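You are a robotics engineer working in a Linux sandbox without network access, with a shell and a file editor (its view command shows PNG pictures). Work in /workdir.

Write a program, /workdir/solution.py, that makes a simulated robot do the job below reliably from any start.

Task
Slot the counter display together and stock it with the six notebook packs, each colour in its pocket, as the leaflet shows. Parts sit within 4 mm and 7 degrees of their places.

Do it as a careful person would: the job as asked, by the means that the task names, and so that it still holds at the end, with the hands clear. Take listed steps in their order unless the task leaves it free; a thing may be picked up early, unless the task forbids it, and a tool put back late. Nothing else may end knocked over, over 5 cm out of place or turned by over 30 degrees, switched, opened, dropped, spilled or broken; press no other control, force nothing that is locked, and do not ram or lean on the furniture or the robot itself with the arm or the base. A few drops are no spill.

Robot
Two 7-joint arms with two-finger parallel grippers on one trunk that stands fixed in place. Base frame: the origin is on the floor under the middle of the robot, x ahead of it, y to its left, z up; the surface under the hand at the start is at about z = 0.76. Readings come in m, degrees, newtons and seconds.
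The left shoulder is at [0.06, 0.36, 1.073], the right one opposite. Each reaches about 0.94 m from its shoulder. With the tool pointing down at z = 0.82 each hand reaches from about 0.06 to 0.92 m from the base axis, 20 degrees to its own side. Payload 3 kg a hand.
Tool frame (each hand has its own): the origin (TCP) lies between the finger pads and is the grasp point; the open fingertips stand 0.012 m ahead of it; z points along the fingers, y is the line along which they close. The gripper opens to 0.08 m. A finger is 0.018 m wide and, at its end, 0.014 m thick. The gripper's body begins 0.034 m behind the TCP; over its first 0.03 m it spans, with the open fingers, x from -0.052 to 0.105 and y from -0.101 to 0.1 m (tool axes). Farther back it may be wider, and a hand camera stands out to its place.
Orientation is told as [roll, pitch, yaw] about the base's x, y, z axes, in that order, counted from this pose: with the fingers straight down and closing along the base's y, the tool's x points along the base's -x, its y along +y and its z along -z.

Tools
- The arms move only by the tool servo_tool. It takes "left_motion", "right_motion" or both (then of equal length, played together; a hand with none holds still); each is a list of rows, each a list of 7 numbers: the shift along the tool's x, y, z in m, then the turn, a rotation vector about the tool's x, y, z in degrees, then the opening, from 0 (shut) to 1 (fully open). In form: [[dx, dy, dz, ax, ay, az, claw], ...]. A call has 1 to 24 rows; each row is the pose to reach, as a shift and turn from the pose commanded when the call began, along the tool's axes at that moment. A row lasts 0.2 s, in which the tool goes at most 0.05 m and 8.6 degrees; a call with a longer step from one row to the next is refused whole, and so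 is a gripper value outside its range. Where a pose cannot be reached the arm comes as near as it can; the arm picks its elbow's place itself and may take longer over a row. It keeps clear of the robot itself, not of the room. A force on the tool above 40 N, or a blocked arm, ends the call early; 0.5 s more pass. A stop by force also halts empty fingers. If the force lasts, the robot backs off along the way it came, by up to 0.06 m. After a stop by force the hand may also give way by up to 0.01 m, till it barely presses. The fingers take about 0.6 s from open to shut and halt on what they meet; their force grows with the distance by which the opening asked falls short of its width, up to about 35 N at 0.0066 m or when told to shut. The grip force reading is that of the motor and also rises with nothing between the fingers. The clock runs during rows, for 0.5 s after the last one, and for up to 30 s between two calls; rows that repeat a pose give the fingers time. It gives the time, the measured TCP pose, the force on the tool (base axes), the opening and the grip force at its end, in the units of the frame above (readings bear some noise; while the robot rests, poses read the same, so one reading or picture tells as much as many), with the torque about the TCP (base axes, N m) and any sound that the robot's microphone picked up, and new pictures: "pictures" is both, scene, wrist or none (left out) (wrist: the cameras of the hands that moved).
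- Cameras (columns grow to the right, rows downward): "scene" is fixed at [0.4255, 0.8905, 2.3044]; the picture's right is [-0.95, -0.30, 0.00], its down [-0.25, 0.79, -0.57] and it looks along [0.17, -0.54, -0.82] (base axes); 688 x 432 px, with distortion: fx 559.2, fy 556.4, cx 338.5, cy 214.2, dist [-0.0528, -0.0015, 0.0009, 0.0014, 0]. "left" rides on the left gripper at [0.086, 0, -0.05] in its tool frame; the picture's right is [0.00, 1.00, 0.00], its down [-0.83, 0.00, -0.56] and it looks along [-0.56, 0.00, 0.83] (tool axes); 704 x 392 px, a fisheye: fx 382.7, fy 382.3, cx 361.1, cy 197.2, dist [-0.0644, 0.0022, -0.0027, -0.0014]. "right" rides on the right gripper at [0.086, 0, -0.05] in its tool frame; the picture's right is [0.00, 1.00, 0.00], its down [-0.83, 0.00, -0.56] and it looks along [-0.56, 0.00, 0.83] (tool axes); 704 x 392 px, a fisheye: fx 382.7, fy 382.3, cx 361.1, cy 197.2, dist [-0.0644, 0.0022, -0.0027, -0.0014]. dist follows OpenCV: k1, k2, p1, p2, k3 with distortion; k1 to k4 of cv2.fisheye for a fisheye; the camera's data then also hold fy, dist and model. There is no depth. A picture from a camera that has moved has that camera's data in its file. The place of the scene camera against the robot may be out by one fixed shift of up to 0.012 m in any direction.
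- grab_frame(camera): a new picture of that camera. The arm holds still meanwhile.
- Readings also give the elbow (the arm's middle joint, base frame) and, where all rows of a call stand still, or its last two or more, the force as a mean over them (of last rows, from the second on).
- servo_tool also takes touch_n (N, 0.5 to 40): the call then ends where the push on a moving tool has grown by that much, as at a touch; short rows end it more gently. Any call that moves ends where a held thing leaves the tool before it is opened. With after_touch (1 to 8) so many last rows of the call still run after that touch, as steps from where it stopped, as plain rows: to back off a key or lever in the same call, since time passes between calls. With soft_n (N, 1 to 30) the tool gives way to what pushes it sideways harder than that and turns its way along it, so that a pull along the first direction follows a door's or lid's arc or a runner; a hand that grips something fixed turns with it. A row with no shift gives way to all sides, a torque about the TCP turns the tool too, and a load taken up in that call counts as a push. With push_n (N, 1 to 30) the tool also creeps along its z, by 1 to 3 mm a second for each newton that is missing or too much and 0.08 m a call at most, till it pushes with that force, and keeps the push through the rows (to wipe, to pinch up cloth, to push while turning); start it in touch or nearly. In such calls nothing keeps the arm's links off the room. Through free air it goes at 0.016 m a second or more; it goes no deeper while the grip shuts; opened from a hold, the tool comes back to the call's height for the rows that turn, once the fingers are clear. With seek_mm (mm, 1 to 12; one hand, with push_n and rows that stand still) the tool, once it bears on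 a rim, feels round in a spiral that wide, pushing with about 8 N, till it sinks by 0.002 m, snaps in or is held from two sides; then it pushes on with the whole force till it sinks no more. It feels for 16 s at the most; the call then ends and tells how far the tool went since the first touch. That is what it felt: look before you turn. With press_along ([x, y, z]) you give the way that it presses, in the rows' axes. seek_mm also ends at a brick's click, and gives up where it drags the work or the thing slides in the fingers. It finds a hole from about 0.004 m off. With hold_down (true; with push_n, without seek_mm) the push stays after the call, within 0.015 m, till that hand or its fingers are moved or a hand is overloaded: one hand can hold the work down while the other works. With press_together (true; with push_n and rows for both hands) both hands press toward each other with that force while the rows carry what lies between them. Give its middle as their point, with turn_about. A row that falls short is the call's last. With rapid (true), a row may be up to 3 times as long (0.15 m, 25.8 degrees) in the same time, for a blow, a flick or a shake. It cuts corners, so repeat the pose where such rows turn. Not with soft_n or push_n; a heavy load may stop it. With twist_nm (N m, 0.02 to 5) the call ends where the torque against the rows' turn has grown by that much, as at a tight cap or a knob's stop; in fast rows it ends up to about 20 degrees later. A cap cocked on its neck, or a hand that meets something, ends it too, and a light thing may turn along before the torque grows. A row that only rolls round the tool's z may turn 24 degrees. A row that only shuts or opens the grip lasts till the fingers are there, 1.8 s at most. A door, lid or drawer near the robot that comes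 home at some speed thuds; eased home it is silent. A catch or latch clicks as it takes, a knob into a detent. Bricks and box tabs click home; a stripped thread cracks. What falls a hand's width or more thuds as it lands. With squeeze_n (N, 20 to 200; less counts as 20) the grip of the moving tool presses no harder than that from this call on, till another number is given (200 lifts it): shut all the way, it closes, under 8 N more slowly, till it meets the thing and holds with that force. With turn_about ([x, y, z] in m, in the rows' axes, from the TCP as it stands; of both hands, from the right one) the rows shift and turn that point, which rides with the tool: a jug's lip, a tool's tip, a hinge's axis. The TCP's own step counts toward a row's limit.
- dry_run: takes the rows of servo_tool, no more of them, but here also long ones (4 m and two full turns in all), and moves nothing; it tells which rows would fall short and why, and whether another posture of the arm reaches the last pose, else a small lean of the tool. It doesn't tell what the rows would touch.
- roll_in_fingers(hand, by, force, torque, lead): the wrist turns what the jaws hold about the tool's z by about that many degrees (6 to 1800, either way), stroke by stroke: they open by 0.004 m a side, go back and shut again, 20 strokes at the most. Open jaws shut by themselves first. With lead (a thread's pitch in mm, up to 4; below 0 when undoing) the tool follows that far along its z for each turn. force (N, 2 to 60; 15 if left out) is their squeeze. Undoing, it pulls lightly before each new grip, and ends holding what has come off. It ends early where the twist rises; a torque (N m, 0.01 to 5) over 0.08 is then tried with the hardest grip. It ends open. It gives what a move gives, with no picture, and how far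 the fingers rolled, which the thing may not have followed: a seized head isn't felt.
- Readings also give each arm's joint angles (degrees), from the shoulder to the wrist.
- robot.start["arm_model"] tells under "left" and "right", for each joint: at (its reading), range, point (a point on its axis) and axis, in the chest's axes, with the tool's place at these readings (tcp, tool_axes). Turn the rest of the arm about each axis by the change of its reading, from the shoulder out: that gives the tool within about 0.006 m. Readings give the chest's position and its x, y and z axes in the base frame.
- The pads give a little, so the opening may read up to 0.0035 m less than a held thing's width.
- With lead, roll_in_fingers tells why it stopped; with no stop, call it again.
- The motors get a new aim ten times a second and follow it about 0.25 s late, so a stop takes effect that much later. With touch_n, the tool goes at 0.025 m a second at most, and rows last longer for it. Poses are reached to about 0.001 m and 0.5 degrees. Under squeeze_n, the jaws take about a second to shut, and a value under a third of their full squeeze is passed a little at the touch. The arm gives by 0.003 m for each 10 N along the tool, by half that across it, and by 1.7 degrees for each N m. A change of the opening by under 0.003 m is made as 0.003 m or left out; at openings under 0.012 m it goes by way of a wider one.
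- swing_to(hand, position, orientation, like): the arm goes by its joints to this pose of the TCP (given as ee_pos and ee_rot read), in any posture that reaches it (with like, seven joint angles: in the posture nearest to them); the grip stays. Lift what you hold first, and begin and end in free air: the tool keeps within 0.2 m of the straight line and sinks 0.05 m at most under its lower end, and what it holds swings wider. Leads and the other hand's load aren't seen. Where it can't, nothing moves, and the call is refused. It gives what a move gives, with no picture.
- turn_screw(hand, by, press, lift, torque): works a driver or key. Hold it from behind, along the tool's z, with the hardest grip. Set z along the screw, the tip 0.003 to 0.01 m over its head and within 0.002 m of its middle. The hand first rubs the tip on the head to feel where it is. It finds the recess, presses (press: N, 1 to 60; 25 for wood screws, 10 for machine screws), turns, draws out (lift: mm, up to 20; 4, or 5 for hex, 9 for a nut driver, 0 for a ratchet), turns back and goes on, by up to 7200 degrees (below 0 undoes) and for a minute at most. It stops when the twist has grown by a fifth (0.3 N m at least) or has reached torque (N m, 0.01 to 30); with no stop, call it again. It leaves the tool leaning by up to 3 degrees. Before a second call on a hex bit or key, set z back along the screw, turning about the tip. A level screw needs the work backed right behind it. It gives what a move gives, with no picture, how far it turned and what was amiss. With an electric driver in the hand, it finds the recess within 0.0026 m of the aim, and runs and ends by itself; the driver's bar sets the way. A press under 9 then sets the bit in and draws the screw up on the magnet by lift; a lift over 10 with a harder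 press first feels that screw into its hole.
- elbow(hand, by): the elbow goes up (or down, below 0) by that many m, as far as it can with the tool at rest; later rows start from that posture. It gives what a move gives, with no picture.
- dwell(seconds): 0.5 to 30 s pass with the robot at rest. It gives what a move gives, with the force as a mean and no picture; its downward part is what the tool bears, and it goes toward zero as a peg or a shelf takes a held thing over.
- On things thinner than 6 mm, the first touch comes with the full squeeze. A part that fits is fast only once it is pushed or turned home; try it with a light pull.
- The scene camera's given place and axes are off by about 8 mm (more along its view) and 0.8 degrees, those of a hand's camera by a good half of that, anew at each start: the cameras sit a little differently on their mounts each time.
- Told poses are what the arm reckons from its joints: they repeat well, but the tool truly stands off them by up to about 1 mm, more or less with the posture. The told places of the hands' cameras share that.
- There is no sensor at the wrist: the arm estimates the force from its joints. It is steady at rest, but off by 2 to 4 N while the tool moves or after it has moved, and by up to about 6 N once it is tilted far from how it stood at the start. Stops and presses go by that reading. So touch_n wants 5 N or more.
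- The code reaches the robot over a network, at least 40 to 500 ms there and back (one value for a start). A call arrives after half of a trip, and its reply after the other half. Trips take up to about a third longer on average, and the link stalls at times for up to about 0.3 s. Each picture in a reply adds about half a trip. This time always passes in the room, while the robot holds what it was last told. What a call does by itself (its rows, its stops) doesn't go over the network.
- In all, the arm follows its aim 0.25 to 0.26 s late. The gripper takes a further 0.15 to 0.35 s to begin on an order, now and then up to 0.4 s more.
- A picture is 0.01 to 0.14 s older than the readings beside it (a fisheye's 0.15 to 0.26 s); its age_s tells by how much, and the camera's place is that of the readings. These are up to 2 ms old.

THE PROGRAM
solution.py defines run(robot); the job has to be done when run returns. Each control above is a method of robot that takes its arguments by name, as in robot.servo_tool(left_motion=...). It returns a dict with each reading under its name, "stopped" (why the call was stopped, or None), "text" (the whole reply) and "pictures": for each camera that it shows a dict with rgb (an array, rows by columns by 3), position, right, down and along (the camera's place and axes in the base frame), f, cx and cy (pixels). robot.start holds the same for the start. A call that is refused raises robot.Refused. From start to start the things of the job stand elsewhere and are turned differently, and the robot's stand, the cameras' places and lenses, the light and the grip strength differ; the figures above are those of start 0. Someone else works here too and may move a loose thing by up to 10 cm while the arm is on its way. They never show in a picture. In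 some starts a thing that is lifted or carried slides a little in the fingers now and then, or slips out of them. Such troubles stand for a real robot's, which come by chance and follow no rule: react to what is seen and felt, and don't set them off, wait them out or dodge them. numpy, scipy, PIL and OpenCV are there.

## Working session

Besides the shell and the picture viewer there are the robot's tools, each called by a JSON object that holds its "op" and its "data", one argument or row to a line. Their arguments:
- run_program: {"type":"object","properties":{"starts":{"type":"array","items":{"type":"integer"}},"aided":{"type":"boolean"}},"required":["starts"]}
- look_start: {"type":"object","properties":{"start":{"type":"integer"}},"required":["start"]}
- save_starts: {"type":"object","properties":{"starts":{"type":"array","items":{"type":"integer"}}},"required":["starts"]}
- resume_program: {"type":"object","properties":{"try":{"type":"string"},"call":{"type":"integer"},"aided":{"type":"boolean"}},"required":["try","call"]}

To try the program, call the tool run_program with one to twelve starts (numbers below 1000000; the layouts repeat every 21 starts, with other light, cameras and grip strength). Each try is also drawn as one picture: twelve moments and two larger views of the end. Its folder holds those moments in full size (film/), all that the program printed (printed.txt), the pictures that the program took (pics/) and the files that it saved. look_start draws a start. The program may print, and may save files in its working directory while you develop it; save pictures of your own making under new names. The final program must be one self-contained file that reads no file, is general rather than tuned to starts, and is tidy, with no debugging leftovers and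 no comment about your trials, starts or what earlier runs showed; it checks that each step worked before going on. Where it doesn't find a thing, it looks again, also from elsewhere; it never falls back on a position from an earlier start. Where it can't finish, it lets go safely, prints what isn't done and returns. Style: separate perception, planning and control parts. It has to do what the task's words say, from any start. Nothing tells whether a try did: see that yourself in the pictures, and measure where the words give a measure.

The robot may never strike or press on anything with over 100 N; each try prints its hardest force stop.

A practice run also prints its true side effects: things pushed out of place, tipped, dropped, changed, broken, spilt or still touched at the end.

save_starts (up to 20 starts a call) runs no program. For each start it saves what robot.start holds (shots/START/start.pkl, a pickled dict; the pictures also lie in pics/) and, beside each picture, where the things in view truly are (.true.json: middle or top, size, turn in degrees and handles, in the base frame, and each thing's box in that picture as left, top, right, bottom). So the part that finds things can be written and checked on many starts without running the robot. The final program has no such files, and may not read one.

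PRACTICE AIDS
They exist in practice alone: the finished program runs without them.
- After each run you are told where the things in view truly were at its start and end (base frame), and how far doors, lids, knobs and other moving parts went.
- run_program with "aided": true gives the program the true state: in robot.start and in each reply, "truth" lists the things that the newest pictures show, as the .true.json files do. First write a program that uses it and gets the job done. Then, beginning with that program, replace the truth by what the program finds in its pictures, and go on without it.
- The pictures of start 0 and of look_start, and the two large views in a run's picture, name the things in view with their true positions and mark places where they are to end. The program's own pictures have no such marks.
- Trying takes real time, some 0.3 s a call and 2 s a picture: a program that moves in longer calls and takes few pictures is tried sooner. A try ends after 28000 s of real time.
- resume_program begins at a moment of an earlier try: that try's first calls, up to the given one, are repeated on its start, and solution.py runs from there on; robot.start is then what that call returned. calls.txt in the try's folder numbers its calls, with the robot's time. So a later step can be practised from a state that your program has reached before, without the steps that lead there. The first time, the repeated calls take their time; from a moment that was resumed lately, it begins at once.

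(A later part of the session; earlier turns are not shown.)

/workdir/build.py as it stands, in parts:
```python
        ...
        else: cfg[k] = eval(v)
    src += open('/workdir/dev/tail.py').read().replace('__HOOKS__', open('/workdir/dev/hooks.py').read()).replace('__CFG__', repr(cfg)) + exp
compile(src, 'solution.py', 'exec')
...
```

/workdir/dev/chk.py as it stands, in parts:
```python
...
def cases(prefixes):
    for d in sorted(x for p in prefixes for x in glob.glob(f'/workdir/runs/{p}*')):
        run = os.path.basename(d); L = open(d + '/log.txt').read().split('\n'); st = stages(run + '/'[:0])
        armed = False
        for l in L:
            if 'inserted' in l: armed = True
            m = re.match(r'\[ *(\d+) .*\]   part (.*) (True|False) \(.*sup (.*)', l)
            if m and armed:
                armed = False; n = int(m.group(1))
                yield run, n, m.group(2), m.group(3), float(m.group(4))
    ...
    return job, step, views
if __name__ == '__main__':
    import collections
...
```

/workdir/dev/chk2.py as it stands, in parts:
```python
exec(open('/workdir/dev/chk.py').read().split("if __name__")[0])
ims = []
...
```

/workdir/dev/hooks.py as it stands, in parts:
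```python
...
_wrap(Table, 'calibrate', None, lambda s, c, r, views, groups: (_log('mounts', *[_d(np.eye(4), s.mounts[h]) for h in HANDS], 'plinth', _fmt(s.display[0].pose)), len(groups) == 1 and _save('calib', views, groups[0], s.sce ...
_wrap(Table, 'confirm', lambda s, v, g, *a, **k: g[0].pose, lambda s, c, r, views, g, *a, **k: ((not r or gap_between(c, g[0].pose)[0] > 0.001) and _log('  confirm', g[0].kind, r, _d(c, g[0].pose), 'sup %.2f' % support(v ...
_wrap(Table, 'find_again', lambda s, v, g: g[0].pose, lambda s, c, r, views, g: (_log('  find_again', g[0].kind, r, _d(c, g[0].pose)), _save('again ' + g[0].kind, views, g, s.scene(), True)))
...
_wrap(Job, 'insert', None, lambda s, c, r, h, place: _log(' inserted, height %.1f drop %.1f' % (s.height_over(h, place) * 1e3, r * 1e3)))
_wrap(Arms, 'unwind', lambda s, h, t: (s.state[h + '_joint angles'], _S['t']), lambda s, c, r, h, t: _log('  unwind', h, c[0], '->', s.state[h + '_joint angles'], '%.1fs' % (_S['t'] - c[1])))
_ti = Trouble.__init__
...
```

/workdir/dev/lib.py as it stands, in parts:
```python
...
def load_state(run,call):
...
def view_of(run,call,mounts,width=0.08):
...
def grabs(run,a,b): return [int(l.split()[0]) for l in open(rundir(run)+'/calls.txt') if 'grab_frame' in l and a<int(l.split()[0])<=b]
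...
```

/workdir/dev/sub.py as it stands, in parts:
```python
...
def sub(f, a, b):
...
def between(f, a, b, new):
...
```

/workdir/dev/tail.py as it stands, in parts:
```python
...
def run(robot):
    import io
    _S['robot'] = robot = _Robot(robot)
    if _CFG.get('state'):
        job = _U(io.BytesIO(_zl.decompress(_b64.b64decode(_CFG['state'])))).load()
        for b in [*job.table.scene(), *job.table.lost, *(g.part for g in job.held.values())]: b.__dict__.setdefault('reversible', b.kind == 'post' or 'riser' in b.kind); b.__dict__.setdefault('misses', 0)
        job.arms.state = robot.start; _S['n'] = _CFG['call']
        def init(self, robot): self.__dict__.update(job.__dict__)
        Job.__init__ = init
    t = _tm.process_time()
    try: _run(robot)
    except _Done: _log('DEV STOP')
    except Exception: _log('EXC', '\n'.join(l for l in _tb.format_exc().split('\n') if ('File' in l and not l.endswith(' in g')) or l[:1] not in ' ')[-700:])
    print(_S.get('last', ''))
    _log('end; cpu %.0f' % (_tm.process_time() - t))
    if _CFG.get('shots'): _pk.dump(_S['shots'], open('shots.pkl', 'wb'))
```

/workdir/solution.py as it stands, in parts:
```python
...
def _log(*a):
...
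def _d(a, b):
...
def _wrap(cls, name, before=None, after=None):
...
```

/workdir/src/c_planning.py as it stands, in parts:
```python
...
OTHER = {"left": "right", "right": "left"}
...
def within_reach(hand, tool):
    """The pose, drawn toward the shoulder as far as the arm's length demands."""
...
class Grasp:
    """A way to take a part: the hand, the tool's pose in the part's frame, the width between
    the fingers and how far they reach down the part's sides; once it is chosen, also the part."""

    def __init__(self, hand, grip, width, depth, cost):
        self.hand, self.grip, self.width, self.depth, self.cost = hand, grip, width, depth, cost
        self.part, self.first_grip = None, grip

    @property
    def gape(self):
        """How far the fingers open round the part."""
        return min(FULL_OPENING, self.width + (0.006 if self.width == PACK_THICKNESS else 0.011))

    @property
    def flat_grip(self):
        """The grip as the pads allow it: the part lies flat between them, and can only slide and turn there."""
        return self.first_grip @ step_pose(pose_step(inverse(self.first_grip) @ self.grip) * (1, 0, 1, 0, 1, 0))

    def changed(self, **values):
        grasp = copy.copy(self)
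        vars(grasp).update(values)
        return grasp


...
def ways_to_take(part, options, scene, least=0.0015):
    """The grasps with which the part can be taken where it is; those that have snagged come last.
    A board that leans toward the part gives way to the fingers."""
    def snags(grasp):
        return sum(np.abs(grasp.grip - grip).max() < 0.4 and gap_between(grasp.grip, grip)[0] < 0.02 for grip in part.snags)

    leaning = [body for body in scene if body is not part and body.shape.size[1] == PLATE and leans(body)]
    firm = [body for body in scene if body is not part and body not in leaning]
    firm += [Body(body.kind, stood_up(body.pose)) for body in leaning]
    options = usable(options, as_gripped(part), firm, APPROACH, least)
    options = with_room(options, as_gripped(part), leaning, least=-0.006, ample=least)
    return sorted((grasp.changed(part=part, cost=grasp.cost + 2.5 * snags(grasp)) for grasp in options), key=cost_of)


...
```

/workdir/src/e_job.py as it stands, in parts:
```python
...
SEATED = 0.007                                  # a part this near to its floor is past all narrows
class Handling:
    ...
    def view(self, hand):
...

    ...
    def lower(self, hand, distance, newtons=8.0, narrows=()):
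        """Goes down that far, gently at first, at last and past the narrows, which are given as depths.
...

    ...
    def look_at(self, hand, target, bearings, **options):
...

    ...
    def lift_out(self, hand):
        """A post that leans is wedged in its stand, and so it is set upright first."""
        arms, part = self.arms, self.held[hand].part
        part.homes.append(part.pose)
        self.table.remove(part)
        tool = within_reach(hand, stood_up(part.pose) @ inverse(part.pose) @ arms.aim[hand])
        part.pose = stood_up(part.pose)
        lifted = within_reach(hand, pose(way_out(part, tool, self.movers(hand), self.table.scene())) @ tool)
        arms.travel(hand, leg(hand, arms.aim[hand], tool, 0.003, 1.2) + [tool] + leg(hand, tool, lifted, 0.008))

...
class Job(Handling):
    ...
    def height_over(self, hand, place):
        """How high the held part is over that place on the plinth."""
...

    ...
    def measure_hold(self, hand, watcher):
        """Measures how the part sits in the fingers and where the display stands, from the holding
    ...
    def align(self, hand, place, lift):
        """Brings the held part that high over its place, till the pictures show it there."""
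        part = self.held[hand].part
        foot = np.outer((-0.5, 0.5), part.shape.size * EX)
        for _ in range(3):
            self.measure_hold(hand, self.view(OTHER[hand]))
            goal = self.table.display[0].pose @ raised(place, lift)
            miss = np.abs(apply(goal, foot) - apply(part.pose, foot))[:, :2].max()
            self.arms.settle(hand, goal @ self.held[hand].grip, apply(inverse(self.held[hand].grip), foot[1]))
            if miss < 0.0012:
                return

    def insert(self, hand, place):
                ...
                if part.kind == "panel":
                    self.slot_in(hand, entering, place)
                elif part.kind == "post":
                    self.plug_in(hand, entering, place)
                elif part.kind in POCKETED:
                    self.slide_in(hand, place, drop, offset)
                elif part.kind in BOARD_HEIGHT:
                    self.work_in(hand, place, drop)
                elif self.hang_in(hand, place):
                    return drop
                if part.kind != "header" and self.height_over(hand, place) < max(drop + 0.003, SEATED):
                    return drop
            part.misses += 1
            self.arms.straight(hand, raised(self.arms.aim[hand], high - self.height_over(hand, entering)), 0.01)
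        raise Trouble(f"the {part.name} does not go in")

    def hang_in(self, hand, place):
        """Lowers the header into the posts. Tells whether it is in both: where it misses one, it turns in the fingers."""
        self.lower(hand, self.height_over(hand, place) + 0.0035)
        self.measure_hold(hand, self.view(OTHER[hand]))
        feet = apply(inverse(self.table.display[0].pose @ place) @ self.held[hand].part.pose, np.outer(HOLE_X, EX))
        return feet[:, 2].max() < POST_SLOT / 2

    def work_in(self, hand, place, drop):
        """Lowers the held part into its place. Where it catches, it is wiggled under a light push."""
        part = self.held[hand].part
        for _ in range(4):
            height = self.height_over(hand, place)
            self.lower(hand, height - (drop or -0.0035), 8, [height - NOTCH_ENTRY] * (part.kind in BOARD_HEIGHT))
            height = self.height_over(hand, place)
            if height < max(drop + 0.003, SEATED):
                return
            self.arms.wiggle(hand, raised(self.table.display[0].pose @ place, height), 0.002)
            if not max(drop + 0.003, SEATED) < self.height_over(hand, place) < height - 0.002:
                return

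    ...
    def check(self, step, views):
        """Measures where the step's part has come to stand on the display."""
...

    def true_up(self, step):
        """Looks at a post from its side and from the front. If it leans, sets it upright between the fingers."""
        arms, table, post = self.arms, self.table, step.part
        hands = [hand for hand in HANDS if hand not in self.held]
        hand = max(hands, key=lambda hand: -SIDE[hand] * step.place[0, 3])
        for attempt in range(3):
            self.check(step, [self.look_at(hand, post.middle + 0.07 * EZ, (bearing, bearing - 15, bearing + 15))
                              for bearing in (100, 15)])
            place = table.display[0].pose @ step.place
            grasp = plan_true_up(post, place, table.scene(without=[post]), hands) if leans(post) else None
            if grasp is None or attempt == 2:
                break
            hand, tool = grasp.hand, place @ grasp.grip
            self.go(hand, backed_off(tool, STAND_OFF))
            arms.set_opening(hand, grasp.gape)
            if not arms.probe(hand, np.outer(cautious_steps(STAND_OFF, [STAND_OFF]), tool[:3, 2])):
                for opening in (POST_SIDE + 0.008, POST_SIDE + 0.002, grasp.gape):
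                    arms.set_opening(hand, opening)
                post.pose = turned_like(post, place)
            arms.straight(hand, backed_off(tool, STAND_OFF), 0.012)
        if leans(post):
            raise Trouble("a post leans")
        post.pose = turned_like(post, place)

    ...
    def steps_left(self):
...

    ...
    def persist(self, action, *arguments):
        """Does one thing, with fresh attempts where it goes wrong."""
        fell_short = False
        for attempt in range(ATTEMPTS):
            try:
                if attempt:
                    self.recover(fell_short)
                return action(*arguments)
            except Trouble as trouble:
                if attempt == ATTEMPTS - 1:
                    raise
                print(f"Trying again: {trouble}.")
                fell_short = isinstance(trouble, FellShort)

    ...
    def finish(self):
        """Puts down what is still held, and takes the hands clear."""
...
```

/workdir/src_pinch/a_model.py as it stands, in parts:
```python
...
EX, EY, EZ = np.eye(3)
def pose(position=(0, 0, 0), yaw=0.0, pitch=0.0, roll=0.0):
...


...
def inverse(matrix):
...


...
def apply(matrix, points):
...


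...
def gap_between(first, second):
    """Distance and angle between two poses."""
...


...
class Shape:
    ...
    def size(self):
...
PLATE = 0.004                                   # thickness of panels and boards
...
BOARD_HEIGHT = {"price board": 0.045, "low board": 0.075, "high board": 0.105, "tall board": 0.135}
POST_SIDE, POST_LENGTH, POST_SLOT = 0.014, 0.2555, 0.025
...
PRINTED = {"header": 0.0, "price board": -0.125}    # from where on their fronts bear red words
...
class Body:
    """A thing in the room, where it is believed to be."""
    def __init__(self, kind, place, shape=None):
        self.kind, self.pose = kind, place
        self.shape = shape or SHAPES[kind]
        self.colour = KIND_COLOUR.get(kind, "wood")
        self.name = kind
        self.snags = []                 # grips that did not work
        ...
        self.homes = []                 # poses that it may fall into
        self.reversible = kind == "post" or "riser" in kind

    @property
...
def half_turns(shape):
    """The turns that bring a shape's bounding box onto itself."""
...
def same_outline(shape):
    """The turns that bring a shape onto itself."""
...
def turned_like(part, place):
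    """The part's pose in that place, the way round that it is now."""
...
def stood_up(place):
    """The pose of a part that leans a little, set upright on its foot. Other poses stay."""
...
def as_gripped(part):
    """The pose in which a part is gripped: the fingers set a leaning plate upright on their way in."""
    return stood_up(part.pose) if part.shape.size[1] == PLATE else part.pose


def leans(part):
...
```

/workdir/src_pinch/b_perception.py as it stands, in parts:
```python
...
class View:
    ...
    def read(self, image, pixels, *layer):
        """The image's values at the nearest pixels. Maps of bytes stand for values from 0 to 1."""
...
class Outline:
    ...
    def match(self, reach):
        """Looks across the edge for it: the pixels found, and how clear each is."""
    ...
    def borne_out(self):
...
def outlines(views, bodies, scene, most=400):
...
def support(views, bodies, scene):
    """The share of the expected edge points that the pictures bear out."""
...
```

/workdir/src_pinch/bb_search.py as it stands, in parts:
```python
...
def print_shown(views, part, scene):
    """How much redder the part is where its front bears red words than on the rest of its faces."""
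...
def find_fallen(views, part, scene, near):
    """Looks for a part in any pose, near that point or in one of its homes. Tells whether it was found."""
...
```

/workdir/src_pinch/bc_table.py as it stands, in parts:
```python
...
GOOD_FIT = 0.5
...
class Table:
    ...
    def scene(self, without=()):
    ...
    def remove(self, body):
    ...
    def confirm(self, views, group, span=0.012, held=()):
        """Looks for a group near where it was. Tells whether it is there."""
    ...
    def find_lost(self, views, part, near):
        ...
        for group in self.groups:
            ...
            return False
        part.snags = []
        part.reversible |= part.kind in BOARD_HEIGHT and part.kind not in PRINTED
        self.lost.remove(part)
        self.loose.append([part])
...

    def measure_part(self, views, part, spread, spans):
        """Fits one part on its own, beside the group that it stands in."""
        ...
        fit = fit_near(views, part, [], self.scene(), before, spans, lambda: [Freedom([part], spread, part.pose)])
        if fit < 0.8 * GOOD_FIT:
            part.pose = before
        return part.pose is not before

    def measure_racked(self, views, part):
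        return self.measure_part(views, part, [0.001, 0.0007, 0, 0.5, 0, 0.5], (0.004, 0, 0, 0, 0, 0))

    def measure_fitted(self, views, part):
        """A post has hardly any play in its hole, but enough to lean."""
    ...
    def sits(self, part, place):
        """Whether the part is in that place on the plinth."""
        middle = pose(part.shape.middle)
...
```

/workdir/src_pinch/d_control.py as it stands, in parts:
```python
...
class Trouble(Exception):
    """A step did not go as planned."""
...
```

View /workdir/v/a.png

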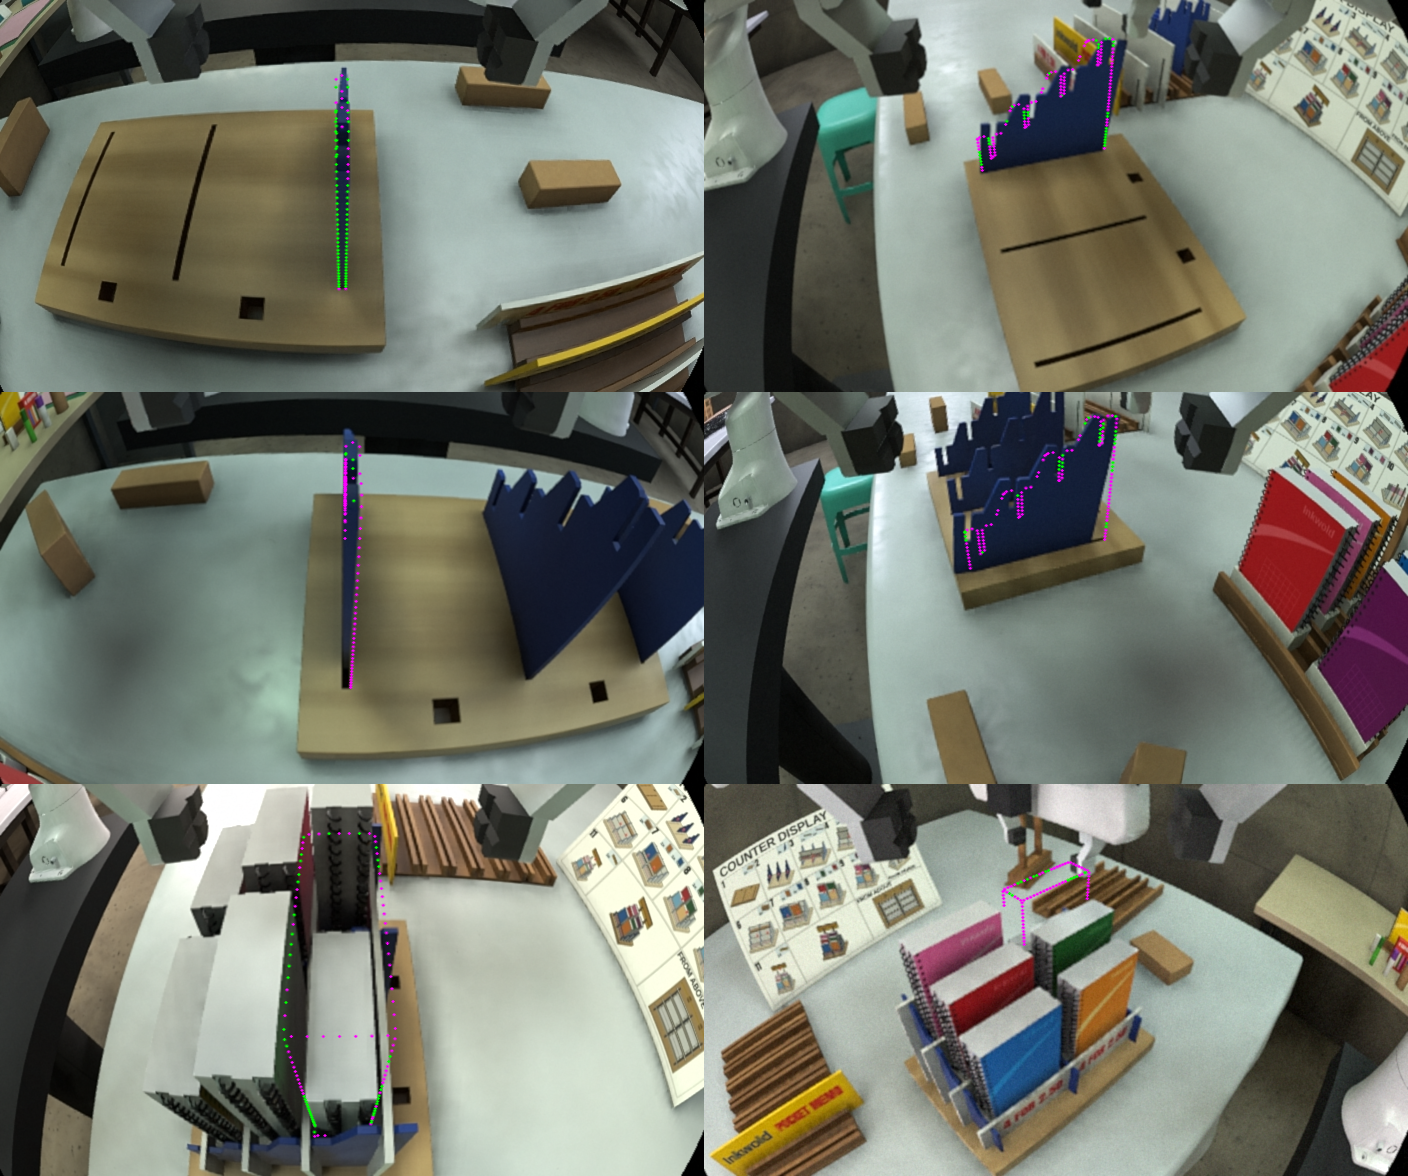

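```bash
cd /workdir; python - <<'EOF'
exec(open('dev/sub.py').read())
sub(A,'''    return stood_up(part.pose) if part.shape.size[1] == PLATE else part.pose
''','''    lean = np.degrees(np.arcsin(np.clip(part.pose[2, 1], -1, 1)))
    return part.pose @ pose(roll=-lean) if part.thin and abs(lean) < 7 and part.pose[2, 2] > 0.9 else part.pose
''')
sub(A,'''    @property
    def middle(self):
        return apply(self.pose, self.shape.middle)
''','''    @property
    def middle(self):
        return apply(self.pose, self.shape.middle)

    @property
    def thin(self):
        return self.shape.size[1] == PLATE
''')
sub(A,'''    @property
    def corners(self):''','''    @property
    def ends(self):
        """Its left end and its right one, at the foot."""
        return np.outer((-0.5, 0.5), self.size * EX)

    @property
    def corners(self):''')
sub(C,'''body is not part and body.shape.size[1] == PLATE and leans(body)]''','''body is not part and body.thin and leans(body)]''')
sub(C,'''Body(body.kind, stood_up(body.pose)) for body in leaning]''','''Body(body.kind, as_gripped(body)) for body in leaning]''')
sub(J,'''        tool = within_reach(hand, stood_up(part.pose) @ inverse(part.pose) @ arms.aim[hand])
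        part.pose = stood_up(part.pose)
''','''        upright = stood_up(part.pose) if part.kind == "post" else part.pose
        tool = within_reach(hand, upright @ inverse(part.pose) @ arms.aim[hand])
        part.pose = upright
''')
sub(T,'''    def measure_part(self, views, part, spread, spans):''','''    def measure_part(self, views, part, spread, spans, least=1.2 * GOOD_FIT):''')
sub(T,'''        if fit < 0.8 * GOOD_FIT:
            part.pose = before''','''        if fit < least:
            part.pose = before''')
sub(T,'''(0.004, 0, 0, 0, 0, 0))''','''(0.004, 0, 0, 0, 0, 0), 0.8 * GOOD_FIT)''')
between(T,'''        """Whether the part is in that place on the plinth."""''',None,'''        """Whether the part is in that place on the plinth, with both its ends."""
        seat, ends = turned_like(part, self.display[0].pose @ place), part.shape.ends + part.shape.middle
        distance = np.linalg.norm(apply(seat, ends) - apply(part.pose, ends), axis=1).max()
        return distance < (0.008 if part.kind == "post" else 0.0045) and gap_between(seat, part.pose)[1] < 6
''')
sub(J,'''        foot = np.outer((-0.5, 0.5), part.shape.size * EX)
''','''        foot = part.shape.ends
''')
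sub(J,'''                elif self.hang_in(hand, place):
                    return drop
                if part.kind != "header" and self.height_over(hand, place) < max(drop + 0.003, SEATED):
                    return drop
''','''                else:
                    self.lower(hand, self.height_over(hand, place) + 0.0035)
                if self.has_gone_in(hand, place, drop):
                    return drop
''')
between(J,'''    def hang_in(self''','''    def work_in(''','''    def has_gone_in(self, hand, place, drop):
        """A plate that catches at one end turns in the fingers, and so it is looked at once more."""
        part = self.held[hand].part
        most = POST_SLOT / 2 if part.kind == "header" else max(drop + 0.003, SEATED)
        if not part.thin or self.height_over(hand, place) >= most:
            return self.height_over(hand, place) < most
        self.measure_hold(hand, self.view(OTHER[hand]))
        heights = (apply(part.pose, part.shape.ends) - apply(self.table.display[0].pose @ place, part.shape.ends))[:, 2]
        return heights.max() < most + 0.002

''')
EOF
cat src/bb_search.py
```

```text
# ---- A part that has fallen may lie in any pose. Straight edges that the known things do not
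# explain are matched between views, and the part's own edges are laid along them.

FALLEN_FIT = 0.62


class Sketch:
    """The unexplained straight edges of a view, as a pinhole camera in its place would draw them."""

    FOCUS, SIZE, COARSE = 380.0, np.array([920, 480]), 4

    def __init__(self, view, scene, colours):
        self.pose, self.eye = view.pose, view.pose[:3, 3]
        rays = self.rays(np.moveaxis(np.mgrid[:self.SIZE[0], :self.SIZE[1]], 0, -1).swapaxes(0, 1))
        pixels = view.project_local(rays).astype(np.float32)
        image, colour = (cv2.remap(source, pixels[..., 0], pixels[..., 1], cv2.INTER_LINEAR, borderMode=cv2.BORDER_REPLICATE)
                         for source in (view.image, np.max([view.colour_map(name) for name in colours], axis=0)))
        self.colour = cv2.dilate(colour, np.ones((7, 7)))
        coarse = np.s_[self.COARSE // 2::self.COARSE, self.COARSE // 2::self.COARSE]
        self.depth = self.depth_of(rays[coarse], [*scene, TABLE], 0.0)
        self.depth[~view.shows(pixels[coarse]) | (self.depth_of(rays[coarse], view.hands, 0.003) < 1)] = 0
        self.depth = np.where(self.depth > 0, cv2.dilate(self.depth, np.ones((3, 3))), 0)
        self.depth[[0, -1]], self.depth[:, [0, -1]] = 0, 0
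        known = self.draw(np.concatenate([np.zeros((0, 2, 2)), *(
            self.strokes(outline) for outline in outlines([view], scene, scene, 2000))]), 0.9)
        known = np.array([cv2.dilate(layer, np.ones((5, 5))) for layer in known])
        segments = self.detect(image)
        points = segments[:, :1] + np.linspace(0.05, 0.95, 10)[:, None] * np.diff(segments, axis=1)
        fresh = ~self.look_up(known, points, self.bins_of(segments)[:, None]).astype(bool) & (self.depth_at(points) > 0)
        self.segments = segments[fresh.mean(1) > 0.35]
        edges = np.array([spread_out(layer, 2.5) for layer in self.draw(self.segments, 0.75)])
        self.edges = np.array([cv2.subtract(layer, cv2.subtract(cv2.blur(layer, (41, 41)), 45)) for layer in edges])

    def rays(self, pixels):
        flat = (pixels - self.SIZE / 2) / self.FOCUS
        return np.concatenate([flat, np.ones_like(flat[..., :1])], -1).astype(np.float32)

    def pixels(self, local):
        return local[..., :2] * (np.float32(self.FOCUS) / np.maximum(local[..., 2:], 0.01)) + np.float32(self.SIZE / 2)

    def depth_of(self, rays, bodies, margin):
        ends = apply(self.pose, rays.reshape(-1, 3))
        shares = np.min([free_share(self.eye, ends, body, margin) for body in bodies], axis=0)
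        return shares.reshape(rays.shape[:2]).astype(np.float32)

    def look_up(self, image, pixels, *layer):
        at = np.clip(pixels + 0.5, 0, np.array(image.shape[:-3:-1], np.float32) - 1).astype(np.int32)
        return image[(*layer, at[..., 1], at[..., 0])]

    def depth_at(self, pixels):
        return self.look_up(self.depth, pixels / self.COARSE - 0.5)

    def strokes(self, outline):
        """An outline's points as short segments."""
        half = outline.directions @ outline.body.pose[:3, :3].T * Shape.SPACING / 2
        return self.pixels(apply(inverse(self.pose), np.stack([outline.points - half, outline.points + half], 1)))

    @staticmethod
    def bins_of(segments):
        return direction_bins((segments[:, 1] - segments[:, 0])[:, ::-1] * (1, -1))

    def draw(self, segments, spread):
        """Edge maps that show the segments, each in the layers near to its direction."""
        along = segments[:, 1] - segments[:, 0]
        turns = np.arctan2(-along[:, 0], along[:, 1]) * View.BINS / np.pi
        layers = np.zeros((View.BINS, *self.SIZE[::-1]), np.uint8)
        for index, layer in enumerate(layers):
            chosen = segments[np.abs(wrap(turns - index, View.BINS)) < spread]
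            cv2.polylines(layer, list(np.rint(chosen).astype(np.int32)), False, 255)
        return layers

    @staticmethod
    def detect(image):
        """The straight edges of brightness and of colour, the longest first."""
        red, green, blue = cv2.split(image)
        detector = cv2.createLineSegmentDetector(cv2.LSD_REFINE_STD, 0.8, 0.6, 0.8)
        found = [detector.detect(np.clip(channel, 0, 255).astype(np.uint8))[0]
                 for channel in ((red + green + blue) / 3 - 70, 128 + (red - blue) / 2, 128 + (red - green) / 2)]
        segments = np.concatenate([np.zeros((0, 1, 4)), *(part for part in found if part is not None)]).reshape(-1, 2, 2)
        lengths = np.linalg.norm(segments[:, 1] - segments[:, 0], axis=1)
        return segments[np.argsort(-lengths)[:np.sum(lengths > 11)]]

    def evidence(self, local, directions):
        """For points on edges, in the camera's frame: how well each is drawn, and whether it is in sight."""
        pixels = self.pixels(local)
        normals = local[..., (1, 2)] * directions[..., (2, 0)] - local[..., (2, 0)] * directions[..., (1, 2)]
        drawn = self.look_up(self.edges, pixels, direction_bins(normals)) * np.float32(1 / 255)
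        return drawn, (local[..., 2] > 0.05) & (local[..., 2] < self.depth_at(pixels) + 0.006)

    def score(self, edges, poses):
        """For each pose of a shape, how well its edge points are drawn, less the wrong colour beside them."""
        to_camera = (inverse(self.pose) @ poses).astype(np.float32)
        turns, shifts, edges = to_camera[:, :3, :3], to_camera[:, None, :3, 3], edges.astype(np.float32)
        eyes = -(shifts @ turns)[:, 0]
        first, second = (eyes @ edges[:, k].T > (edges[:, k] * edges[:, 0]).sum(1) for k in (2, 4))
        turns = turns.transpose(0, 2, 1)
        drawn, seen = self.evidence(edges[:, 0] @ turns + shifts, edges[:, 1] @ turns)
        inside = edges[:, 0] + edges[:, 3] * np.minimum(0.5, 0.01 / np.linalg.norm(edges[:, 3], axis=1))[:, None]
        wrong = 1 - self.look_up(self.colour, self.pixels(inside @ turns + shifts)) * np.float32(1 / 255)
        return (seen * ((first | second) * (drawn - 0.25) - 0.6 * first * wrong)).mean(1)


def edges_in_space(sketches, near, most):
    """The straight edges that several sketches agree on, each as its two ends, the clearest first."""
    planes = []
    for sketch in sketches:
        rays = sketch.rays(sketch.segments[:250]) @ sketch.pose[:3, :3].T
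        planes.append((sketch.eye, rays, unit(np.cross(rays[:, 0], rays[:, 1]))))
    lines = []
    for (eye_a, rays_a, normals_a), (eye_b, rays_b, normals_b) in itertools.combinations(planes, 2):
        a, b = np.nonzero(np.abs(normals_a @ normals_b.T) < np.cos(np.radians(8)))
        ends = [eye + rays * ((normals @ (other - eye))[:, None, None] / (rays @ normals[..., None] + 1e-12))
                for eye, other, rays, normals in ((eye_a, eye_b, rays_a[a], normals_b[b]),
                                                  (eye_b, eye_a, rays_b[b], normals_a[a]))]
        along = unit(np.cross(normals_a[a], normals_b[b]))
        spans = np.sort([(end @ along[..., None])[..., 0] for end in ends], axis=2)
        shared = np.stack([spans[..., 0].max(0), spans[..., 1].min(0)], 1)
        ends = ends[0][:, :1] + (shared - (ends[0][:, 0] * along).sum(1, keepdims=True))[..., None] * along[:, None]
        length = shared[:, 1] - shared[:, 0]
        inside = (np.linalg.norm((ends - near)[..., :2], axis=2) < 0.4) & (np.abs(ends[..., 2] - TABLE_Z - 0.165) < 0.17)
        lines.append(ends[inside.all(1) & (length > 0.015) & (length > 0.25 * np.ptp(spans, axis=(0, 2)))])
    lines = np.concatenate(lines)
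    points = lines[:, :1] + np.linspace(0.05, 0.95, 8)[:, None] * np.diff(lines, axis=1)
    votes = 0
    for sketch in sketches:
        drawn, seen = sketch.evidence(apply(inverse(sketch.pose), points), np.diff(lines, axis=1) @ sketch.pose[:3, :3])
        votes = votes + ((drawn - 0.25) * seen).mean(1)
    lines = lines[np.argsort(-np.maximum(votes - 0.8, 0) * np.sqrt(np.linalg.norm(lines[:, 1] - lines[:, 0], axis=1)))]
    return distinct_lines(lines, most)


def distinct_lines(lines, most):
    """The first of the lines, leaving out those that run along an earlier one."""
    chosen = []
    while len(lines) and len(chosen) < most:
        chosen.append(lines[0])
        off = np.linalg.norm(np.cross(lines - lines[0, 0], unit(lines[0, 1] - lines[0, 0])), axis=2)
        lines = lines[off.max(1) > 0.0045]
    return chosen


def line_frame(line):
    """A frame in the middle of a line, with its x along it; and the line's length."""
    start, end = line
    frame = pose((start + end) / 2)
    frame[:3, :3] = Rotation.align_vectors([unit(end - start)], [EX])[0].as_matrix()
    return frame, np.linalg.norm(end - start)


def poses_along(shape, line):
    """The poses in which one of the shape's long edges runs along the line, clear of the table."""
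    frame, length = line_frame(line)
    own = np.array(sorted(shape.lines, key=lambda ends: -np.linalg.norm(ends[1] - ends[0])))
    corners, poses = np.c_[shape.corners, np.ones(len(shape.corners))], [np.zeros((0, 4, 4))]
    for edge, own_length in map(line_frame, distinct_lines(own, 8)):
        if own_length > max(length - 0.03, 0.04):
            radius = np.linalg.norm(apply(inverse(edge), shape.corners)[:, 1:], axis=1).max()
            slack = abs(own_length - length) / 2 + 0.004
            slides, rolls = np.meshgrid(np.linspace(-slack, slack, int(slack / 0.004) + 2),
                                        np.linspace(0, 360, int(radius / 0.0013) + 4, endpoint=False))
            steps = step_pose(np.c_[slides.ravel(), np.zeros((slides.size, 2)), rolls.ravel(), np.zeros((slides.size, 2))])
            poses += [frame @ steps @ pose(yaw=yaw) @ inverse(edge) for yaw in (0, 180)]
    poses = np.concatenate(poses)
    return poses[(poses[:, 2] @ corners.T).min(1) > TABLE_Z - 0.006]


def distinct_poses(shape, poses, scores, most):
    """The best poses, leaving out those that are close to a better one."""
    poses, chosen = poses[np.argsort(-scores)], []
    corners = np.c_[shape.corners, np.ones(len(shape.corners))].T
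    while len(poses) and len(chosen) < most:
        chosen.append(poses[0])
        poses = poses[np.abs((poses - poses[0]) @ corners).max((1, 2)) > 0.008]
    return chosen


def likely_poses(sketches, shape, near, most):
    """The poses of the shape that the sketches bear out best."""
    def scores(poses, points):
        edges = shape.edges[np.linspace(0, len(shape.edges) - 1, points).astype(int)]
        return np.concatenate([sum(sketch.score(edges, poses[i:i + 2000]) for sketch in sketches)
                               for i in range(0, len(poses), 2000)])

    def polish(place):
        middle, sway = pose(shape.middle), np.r_[[0.003] * 3, np.degrees(0.006 / np.hypot(*shape.size[[[1, 2, 0], [2, 0, 1]]]))]
        for scale in (1.5, 1, 0.7, 0.4):
            steps = np.vstack([np.zeros(6), scale * sway * random.normal(size=(100, 6)) * (random.random((100, 6)) < 0.5)])
            poses = place @ middle @ step_pose(steps) @ inverse(middle)
            place = poses[scores(poses, 90).argmax()]
        return place

    random, found = np.random.default_rng(0), []
    for line in edges_in_space(sketches, near, 16):
        poses = poses_along(shape, line)
        if len(poses):
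            best = poses[np.argsort(-scores(poses, 28))[:150]]
            found += distinct_poses(shape, best, scores(best, 120), 2)
    for count in (12, most):
        if found:
            poses = np.array([place @ turn for place in found for turn in half_turns(shape)])
            found = [polish(place) for place in distinct_poses(shape, poses, scores(poses, 150), 2 * count)]
            found = distinct_poses(shape, np.array(found), scores(np.array(found), 200), count)
    return found


def colours_of(part):
    if part.kind == "pack":
        return "white", part.name.split()[0]
    return (part.colour, "red") if part.kind in PRINTED else (part.colour,)


def print_shown(views, part, scene):
    """How much redder the part is where its front bears red words than on the rest of its faces."""
    levels = []
    for view in views:
        front = apply(inverse(part.pose), view.pose[:3, 3])[1] < 0
        face = [[x, (-1 if front else 1) * 0.0021, z * part.shape.size[2]]
                for x in np.linspace(-0.1, 0.1, 40) for z in np.linspace(0.4, 0.65, 6)]
        points = apply(part.pose, face)
        seen = in_sight(view, points, scene, part)
        words = front & (np.array(face)[seen, 0] > PRINTED[part.kind])
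        levels.extend(np.where(words, 1, -1) * view.read(view.colour_map("red"), view.project(points[seen])))
    return np.sum(levels) / (len(levels) + 20)


def right_way_round(views, part, scene, last):
    """Of the poses in which the part has the same outline, the one that its print and its last
    pose speak for. A riser has no top or front of its own."""
    place, merits = part.pose, []
    options = [place @ turn for turn in same_outline(part.shape)]
    for part.pose in options:
        along = 2 if part.kind == "post" else 0
        merit = part.pose[:3, along] @ last[:3, along] + (4 if "riser" in part.kind else 0.1) * part.pose[2, 2]
        merits.append(merit + (30 * print_shown(views, part, scene) if part.kind in PRINTED else 0))
    return options[int(np.argmax(merits))]


def find_fallen(views, part, scene, near):
    """Looks for a part in any pose, near that point or in one of its homes. Tells whether it was found."""
    sketches, fits, last = [Sketch(view, scene, colours_of(part)) for view in views], [], part.pose
    middle = pose(part.shape.middle)
    for part.pose in [*part.homes, *likely_poses(sketches, part.shape, near, 8)]:
        refine(views, [part], scene, [Freedom([part], [0.004] * 3 + [4] * 3, part.pose @ middle)], (5, 3, 2))
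        drawn = sum(sketch.score(part.shape.edges, part.pose[None])[0] for sketch in sketches) / len(views)
        room, fit = room_for(part, part.pose, [*scene, TABLE])[0], support(views, [part], scene)
        fits.append((fit + drawn - 50 * max(0, abs(room) - 0.0025), part.pose))
    merit, part.pose = max(fits, key=lambda result: result[0], default=(0, last))
    part.pose = right_way_round(views, part, scene, last) if merit >= FALLEN_FIT else last
    return merit >= FALLEN_FIT
```

```bash
cd /workdir; cat > dev/fork.py <<'EOF'
exec(open('/workdir/dev/chk.py').read().split("if __name__")[0])
def variants(part):
    m = pose(part.shape.middle)
    return [part.pose @ m @ pose(yaw=y, roll=r) @ inverse(m) for r in (0, 180) for y in (0, 90)]
def fork(views, part, scene):
    out = []; p0 = part.pose
    for part.pose in variants(part):
        g = n = 0
        for o in outlines(views, [part], scene, 2000):
            k = (np.abs(o.local[:, 0]) < 0.004) & (o.local[:, 2] > POST_LENGTH - POST_SLOT - 0.001) & (o.local[:, 2] < POST_LENGTH - 0.001)
            g += o.borne_out()[k].sum(); n += k.sum()
        out.append((int(g), int(n)))
    part.pose = p0
    return out
if __name__ == '__main__':
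  for d in sorted(x for p in ['030', '031', '035', '036', '037', '038'] for x in glob.glob(f'/workdir/runs/{p}*')):
    run = os.path.basename(d); L = open(d + '/log.txt').read().split('\n'); armed = False; k = 0
    for l in L:
        if 'TRUEUP' in l: armed = True; x = float(l.split('(')[1].split()[0])
        m = re.match(r'\[ *(\d+) .*\]   part post (True|False)', l)
        if m and armed:
            armed = False; n = int(m.group(1)); k += 1
            if k > 2: continue
            job = load_state(run, n); t = job.table
            post = min((s.part for s in job.steps if s.name == 'post'), key=lambda p: abs((inverse(t.display[0].pose) @ p.pose)[0, 3] * 1e3 - x))
            views = [view_of(run, c, t.mounts) for c in grabs(run, 0, n)[-2:]]
            t.confirm(views, t.display, 0.004); t.measure_fitted(views, post)
            print(run, n, 'sup %.2f' % support(views, [post], t.scene()), fork(views, post, t.scene()))
        m = re.match(r'\[ *(\d+) .*\]   FOUND post (\d) \((.*?)\)', l)
        if m:
            n = int(m.group(1)); job = load_state(run, n); t = job.table; v = [float(x) for x in m.group(3).replace('|', '').split()]
            post = Body('post', pose(np.array(v[:3]) / 1000, v[5], v[4], v[3]))
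            views = [view_of(run, c, t.mounts) for c in grabs(run, 0, n)[-int(m.group(2)):]]
            print('   LOST', run, n, m.group(3), 'sup %.2f' % support(views, [post], t.scene()), fork(views, post, t.scene()))
EOF
python dev/fork.py 2>&1 | grep -v Warn | tail -70
```

```text
   LOST 030_start26 1625 397.0 37.9 767.6 | -88.52 87.56 -10.63 sup 0.82 [(31, 46), (5, 59), (17, 31), (6, 41)]
030_start26 1774 sup 0.13 [(1, 27), (2, 23), (1, 1), (0, 0)]
031_start35 828 sup 0.82 [(30, 38), (8, 37), (1, 3), (3, 3)]
031_start35 855 sup 0.82 [(34, 38), (0, 37), (0, 3), (1, 3)]
   LOST 031_start42 746 962.4 -156.8 767.0 | 173.53 90.00 0.00 sup 0.79 [(26, 46), (5, 62), (20, 34), (2, 49)]
   LOST 031_start42 845 934.7 -79.2 767.0 | 172.95 90.00 0.00 sup 0.83 [(22, 39), (4, 46), (29, 47), (23, 60)]
031_start48 791 sup 0.87 [(23, 32), (7, 31), (1, 3), (3, 3)]
031_start48 835 sup 0.80 [(32, 38), (7, 37), (0, 3), (3, 3)]
038_start32 968 sup 0.76 [(30, 38), (6, 34), (1, 3), (2, 3)]
038_start32 973 sup 0.74 [(29, 37), (2, 33), (1, 3), (5, 5)]
   LOST 038_start35 841 729.4 -21.1 767.0 | 90.00 0.00 142.55 sup 0.76 [(22, 42), (17, 33), (0, 57), (20, 40)]
   LOST 038_start35 881 891.8 239.3 767.0 | 52.55 -90.00 0.00 sup 0.92 [(26, 40), (4, 72), (28, 39), (44, 60)]
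038_start35 978 sup 0.80 [(10, 38), (9, 33), (0, 3), (1, 3)]
038_start35 983 sup 0.83 [(29, 38), (7, 33), (0, 3), (3, 3)]
038_start42 902 sup 0.83 [(32, 38), (10, 37), (1, 3), (3, 3)]
038_start42 907 sup 0.84 [(26, 37), (7, 33), (0, 3), (3, 3)]
```

```bash
cd /workdir; grep -n "reversible" src/*.py dev/*.py | grep -v "^dev/[mtcxh]" | cut -c1-170; python - <<'EOF'
exec(open('dev/sub.py').read())
sub(A,'''        self.reversible = kind == "post" or "riser" in kind
''','''        self.fallen = False
''')
sub(A,'''    @property
    def thin(self):
        return self.shape.size[1] == PLATE
''','''    @property
    def thin(self):
        return self.shape.size[1] == PLATE

    @property
    def reversible(self):
        """Whether it may go in either way round. A plain board stays the way it came, unless it has fallen."""
        plain_board = self.kind in BOARD_HEIGHT and self.kind not in PRINTED
        return self.kind == "post" or "riser" in self.kind or plain_board and self.fallen
''')
sub(T,'''        part.snags = []
        part.reversible |= part.kind in BOARD_HEIGHT and part.kind not in PRINTED
''','''        part.snags, part.fallen = [], True
''')
between(S,'def right_way_round(','def find_fallen(','''def slot_shown(views, post, scene):
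    """How many more points on the edges of a post's slot the views bear out than chance would."""
    slot = np.array([0, 0, POST_LENGTH - POST_SLOT / 2])
    return sum(np.sum(outline.borne_out() - 0.45, where=np.all(np.abs(outline.local - slot) < (0.004, 1, POST_SLOT / 2), axis=1))
               for outline in outlines(views, [post], scene))


def right_way_round(views, part, scene, last):
    """Of the poses in which the part has the same outline, the one that its print or its slot and its
    last pose speak for. A riser has no top or front of its own."""
    place, merits, turns = part.pose, [], same_outline(part.shape)
    if part.kind == "post":
        turns = [turn @ pose(yaw=yaw) for turn in half_turns(part.shape) for yaw in (0, 90)]
    for turn in turns:
        part.pose = place @ turn
        merit = part.pose[:3, 0] @ last[:3, 0]
        if part.kind == "post":
            merit += part.pose[:3, 2] @ last[:3, 2] + slot_shown(views, part, scene)
        elif part.kind in PRINTED:
            merit += 30 * print_shown(views, part, scene)
        merits.append(merit + (4 if "riser" in part.kind else 0.1) * part.pose[2, 2])
    return place @ turns[int(np.argmax(merits))]


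''')
sub(J,'''            self.check(step, [self.look_at(hand, post.middle + 0.07 * EZ, (bearing, bearing - 15, bearing + 15))
                              for bearing in (100, 15)])
''','''            views = [self.look_at(hand, post.middle + 0.07 * EZ, (bearing, bearing - 15, bearing + 15)) for bearing in (100, 15)]
            self.check(step, views)
            if post.fallen:
                post.pose = right_way_round(views, post, table.scene(), post.pose)
                if not table.sits(post, step.place):
                    table.remove(post)
                    table.loose.append([post])
                    raise Trouble("a post is in the wrong way round")
''')
sub(J,'''    except Trouble as trouble:
        print(f"Giving up: {trouble}. Not in place: {', '.join(step.name for step in job.steps_left())}.")
    job.finish()''','''    except Trouble as trouble:
        print(f"Giving up: {trouble}. Not in place: {', '.join(step.name for step in job.steps_left())}.")
    finally:
        job.finish()''')
s=open('dev/tail.py').read().replace("b.__dict__.setdefault('reversible', b.kind == 'post' or 'riser' in b.kind)","b.__dict__.setdefault('fallen', False)"); open('dev/tail.py','w').write(s)
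EOF
grep -n "pose(-part.shape.middle))" -A1 src/c_planning.py | cut -c1-150; grep -n "EXC" -A6 runs/02[678]_*/log.txt runs/03[0-8]_*/log.txt | grep -E "Error" | cut -c1-200
```

```text
src/a_model.py:344:        self.reversible = kind == "post" or "riser" in kind
src/a_model.py:374:    return same_outline(part.shape) if part.reversible else [np.eye(4)]
src/bc_table.py:158:        part.reversible |= part.kind in BOARD_HEIGHT and part.kind not in PRINTED
src/c_planning.py:409:              for spot in spots for turn in turns for yaw in range(0, 180 if part.reversible else 360, 45)]
408:    places = [come_to_rest(part.shape, spot @ pose(yaw=yaw) @ turn @ pose(-part.shape.middle))
409-              for spot in spots for turn in turns for yaw in range(0, 180 if part.reversible else 360, 45)]
```

```bash
cd /workdir; python - <<'EOF'
s=open('dev/hooks.py').read()
s=s.replace("_wrap(Arms, 'unwind'","""_wrap(Job, 'has_gone_in', None, lambda s, c, r, *a: r or _log('  NOT IN'))
_rw = right_way_round
def right_way_round(views, part, scene, last):
    b = part.pose; r = _rw(views, part, scene, last); _log('  way round', part.name, _d(b, r)); return r
_wrap(Arms, 'unwind'""",1)
open('dev/hooks.py','w').write(s)
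EOF
python build.py; python -m pyflakes solution.py 2>&1 | head; rm -rf src_051; cp -r src src_051
```

```text
3127 lines
python3.13: No module named pyflakes
```

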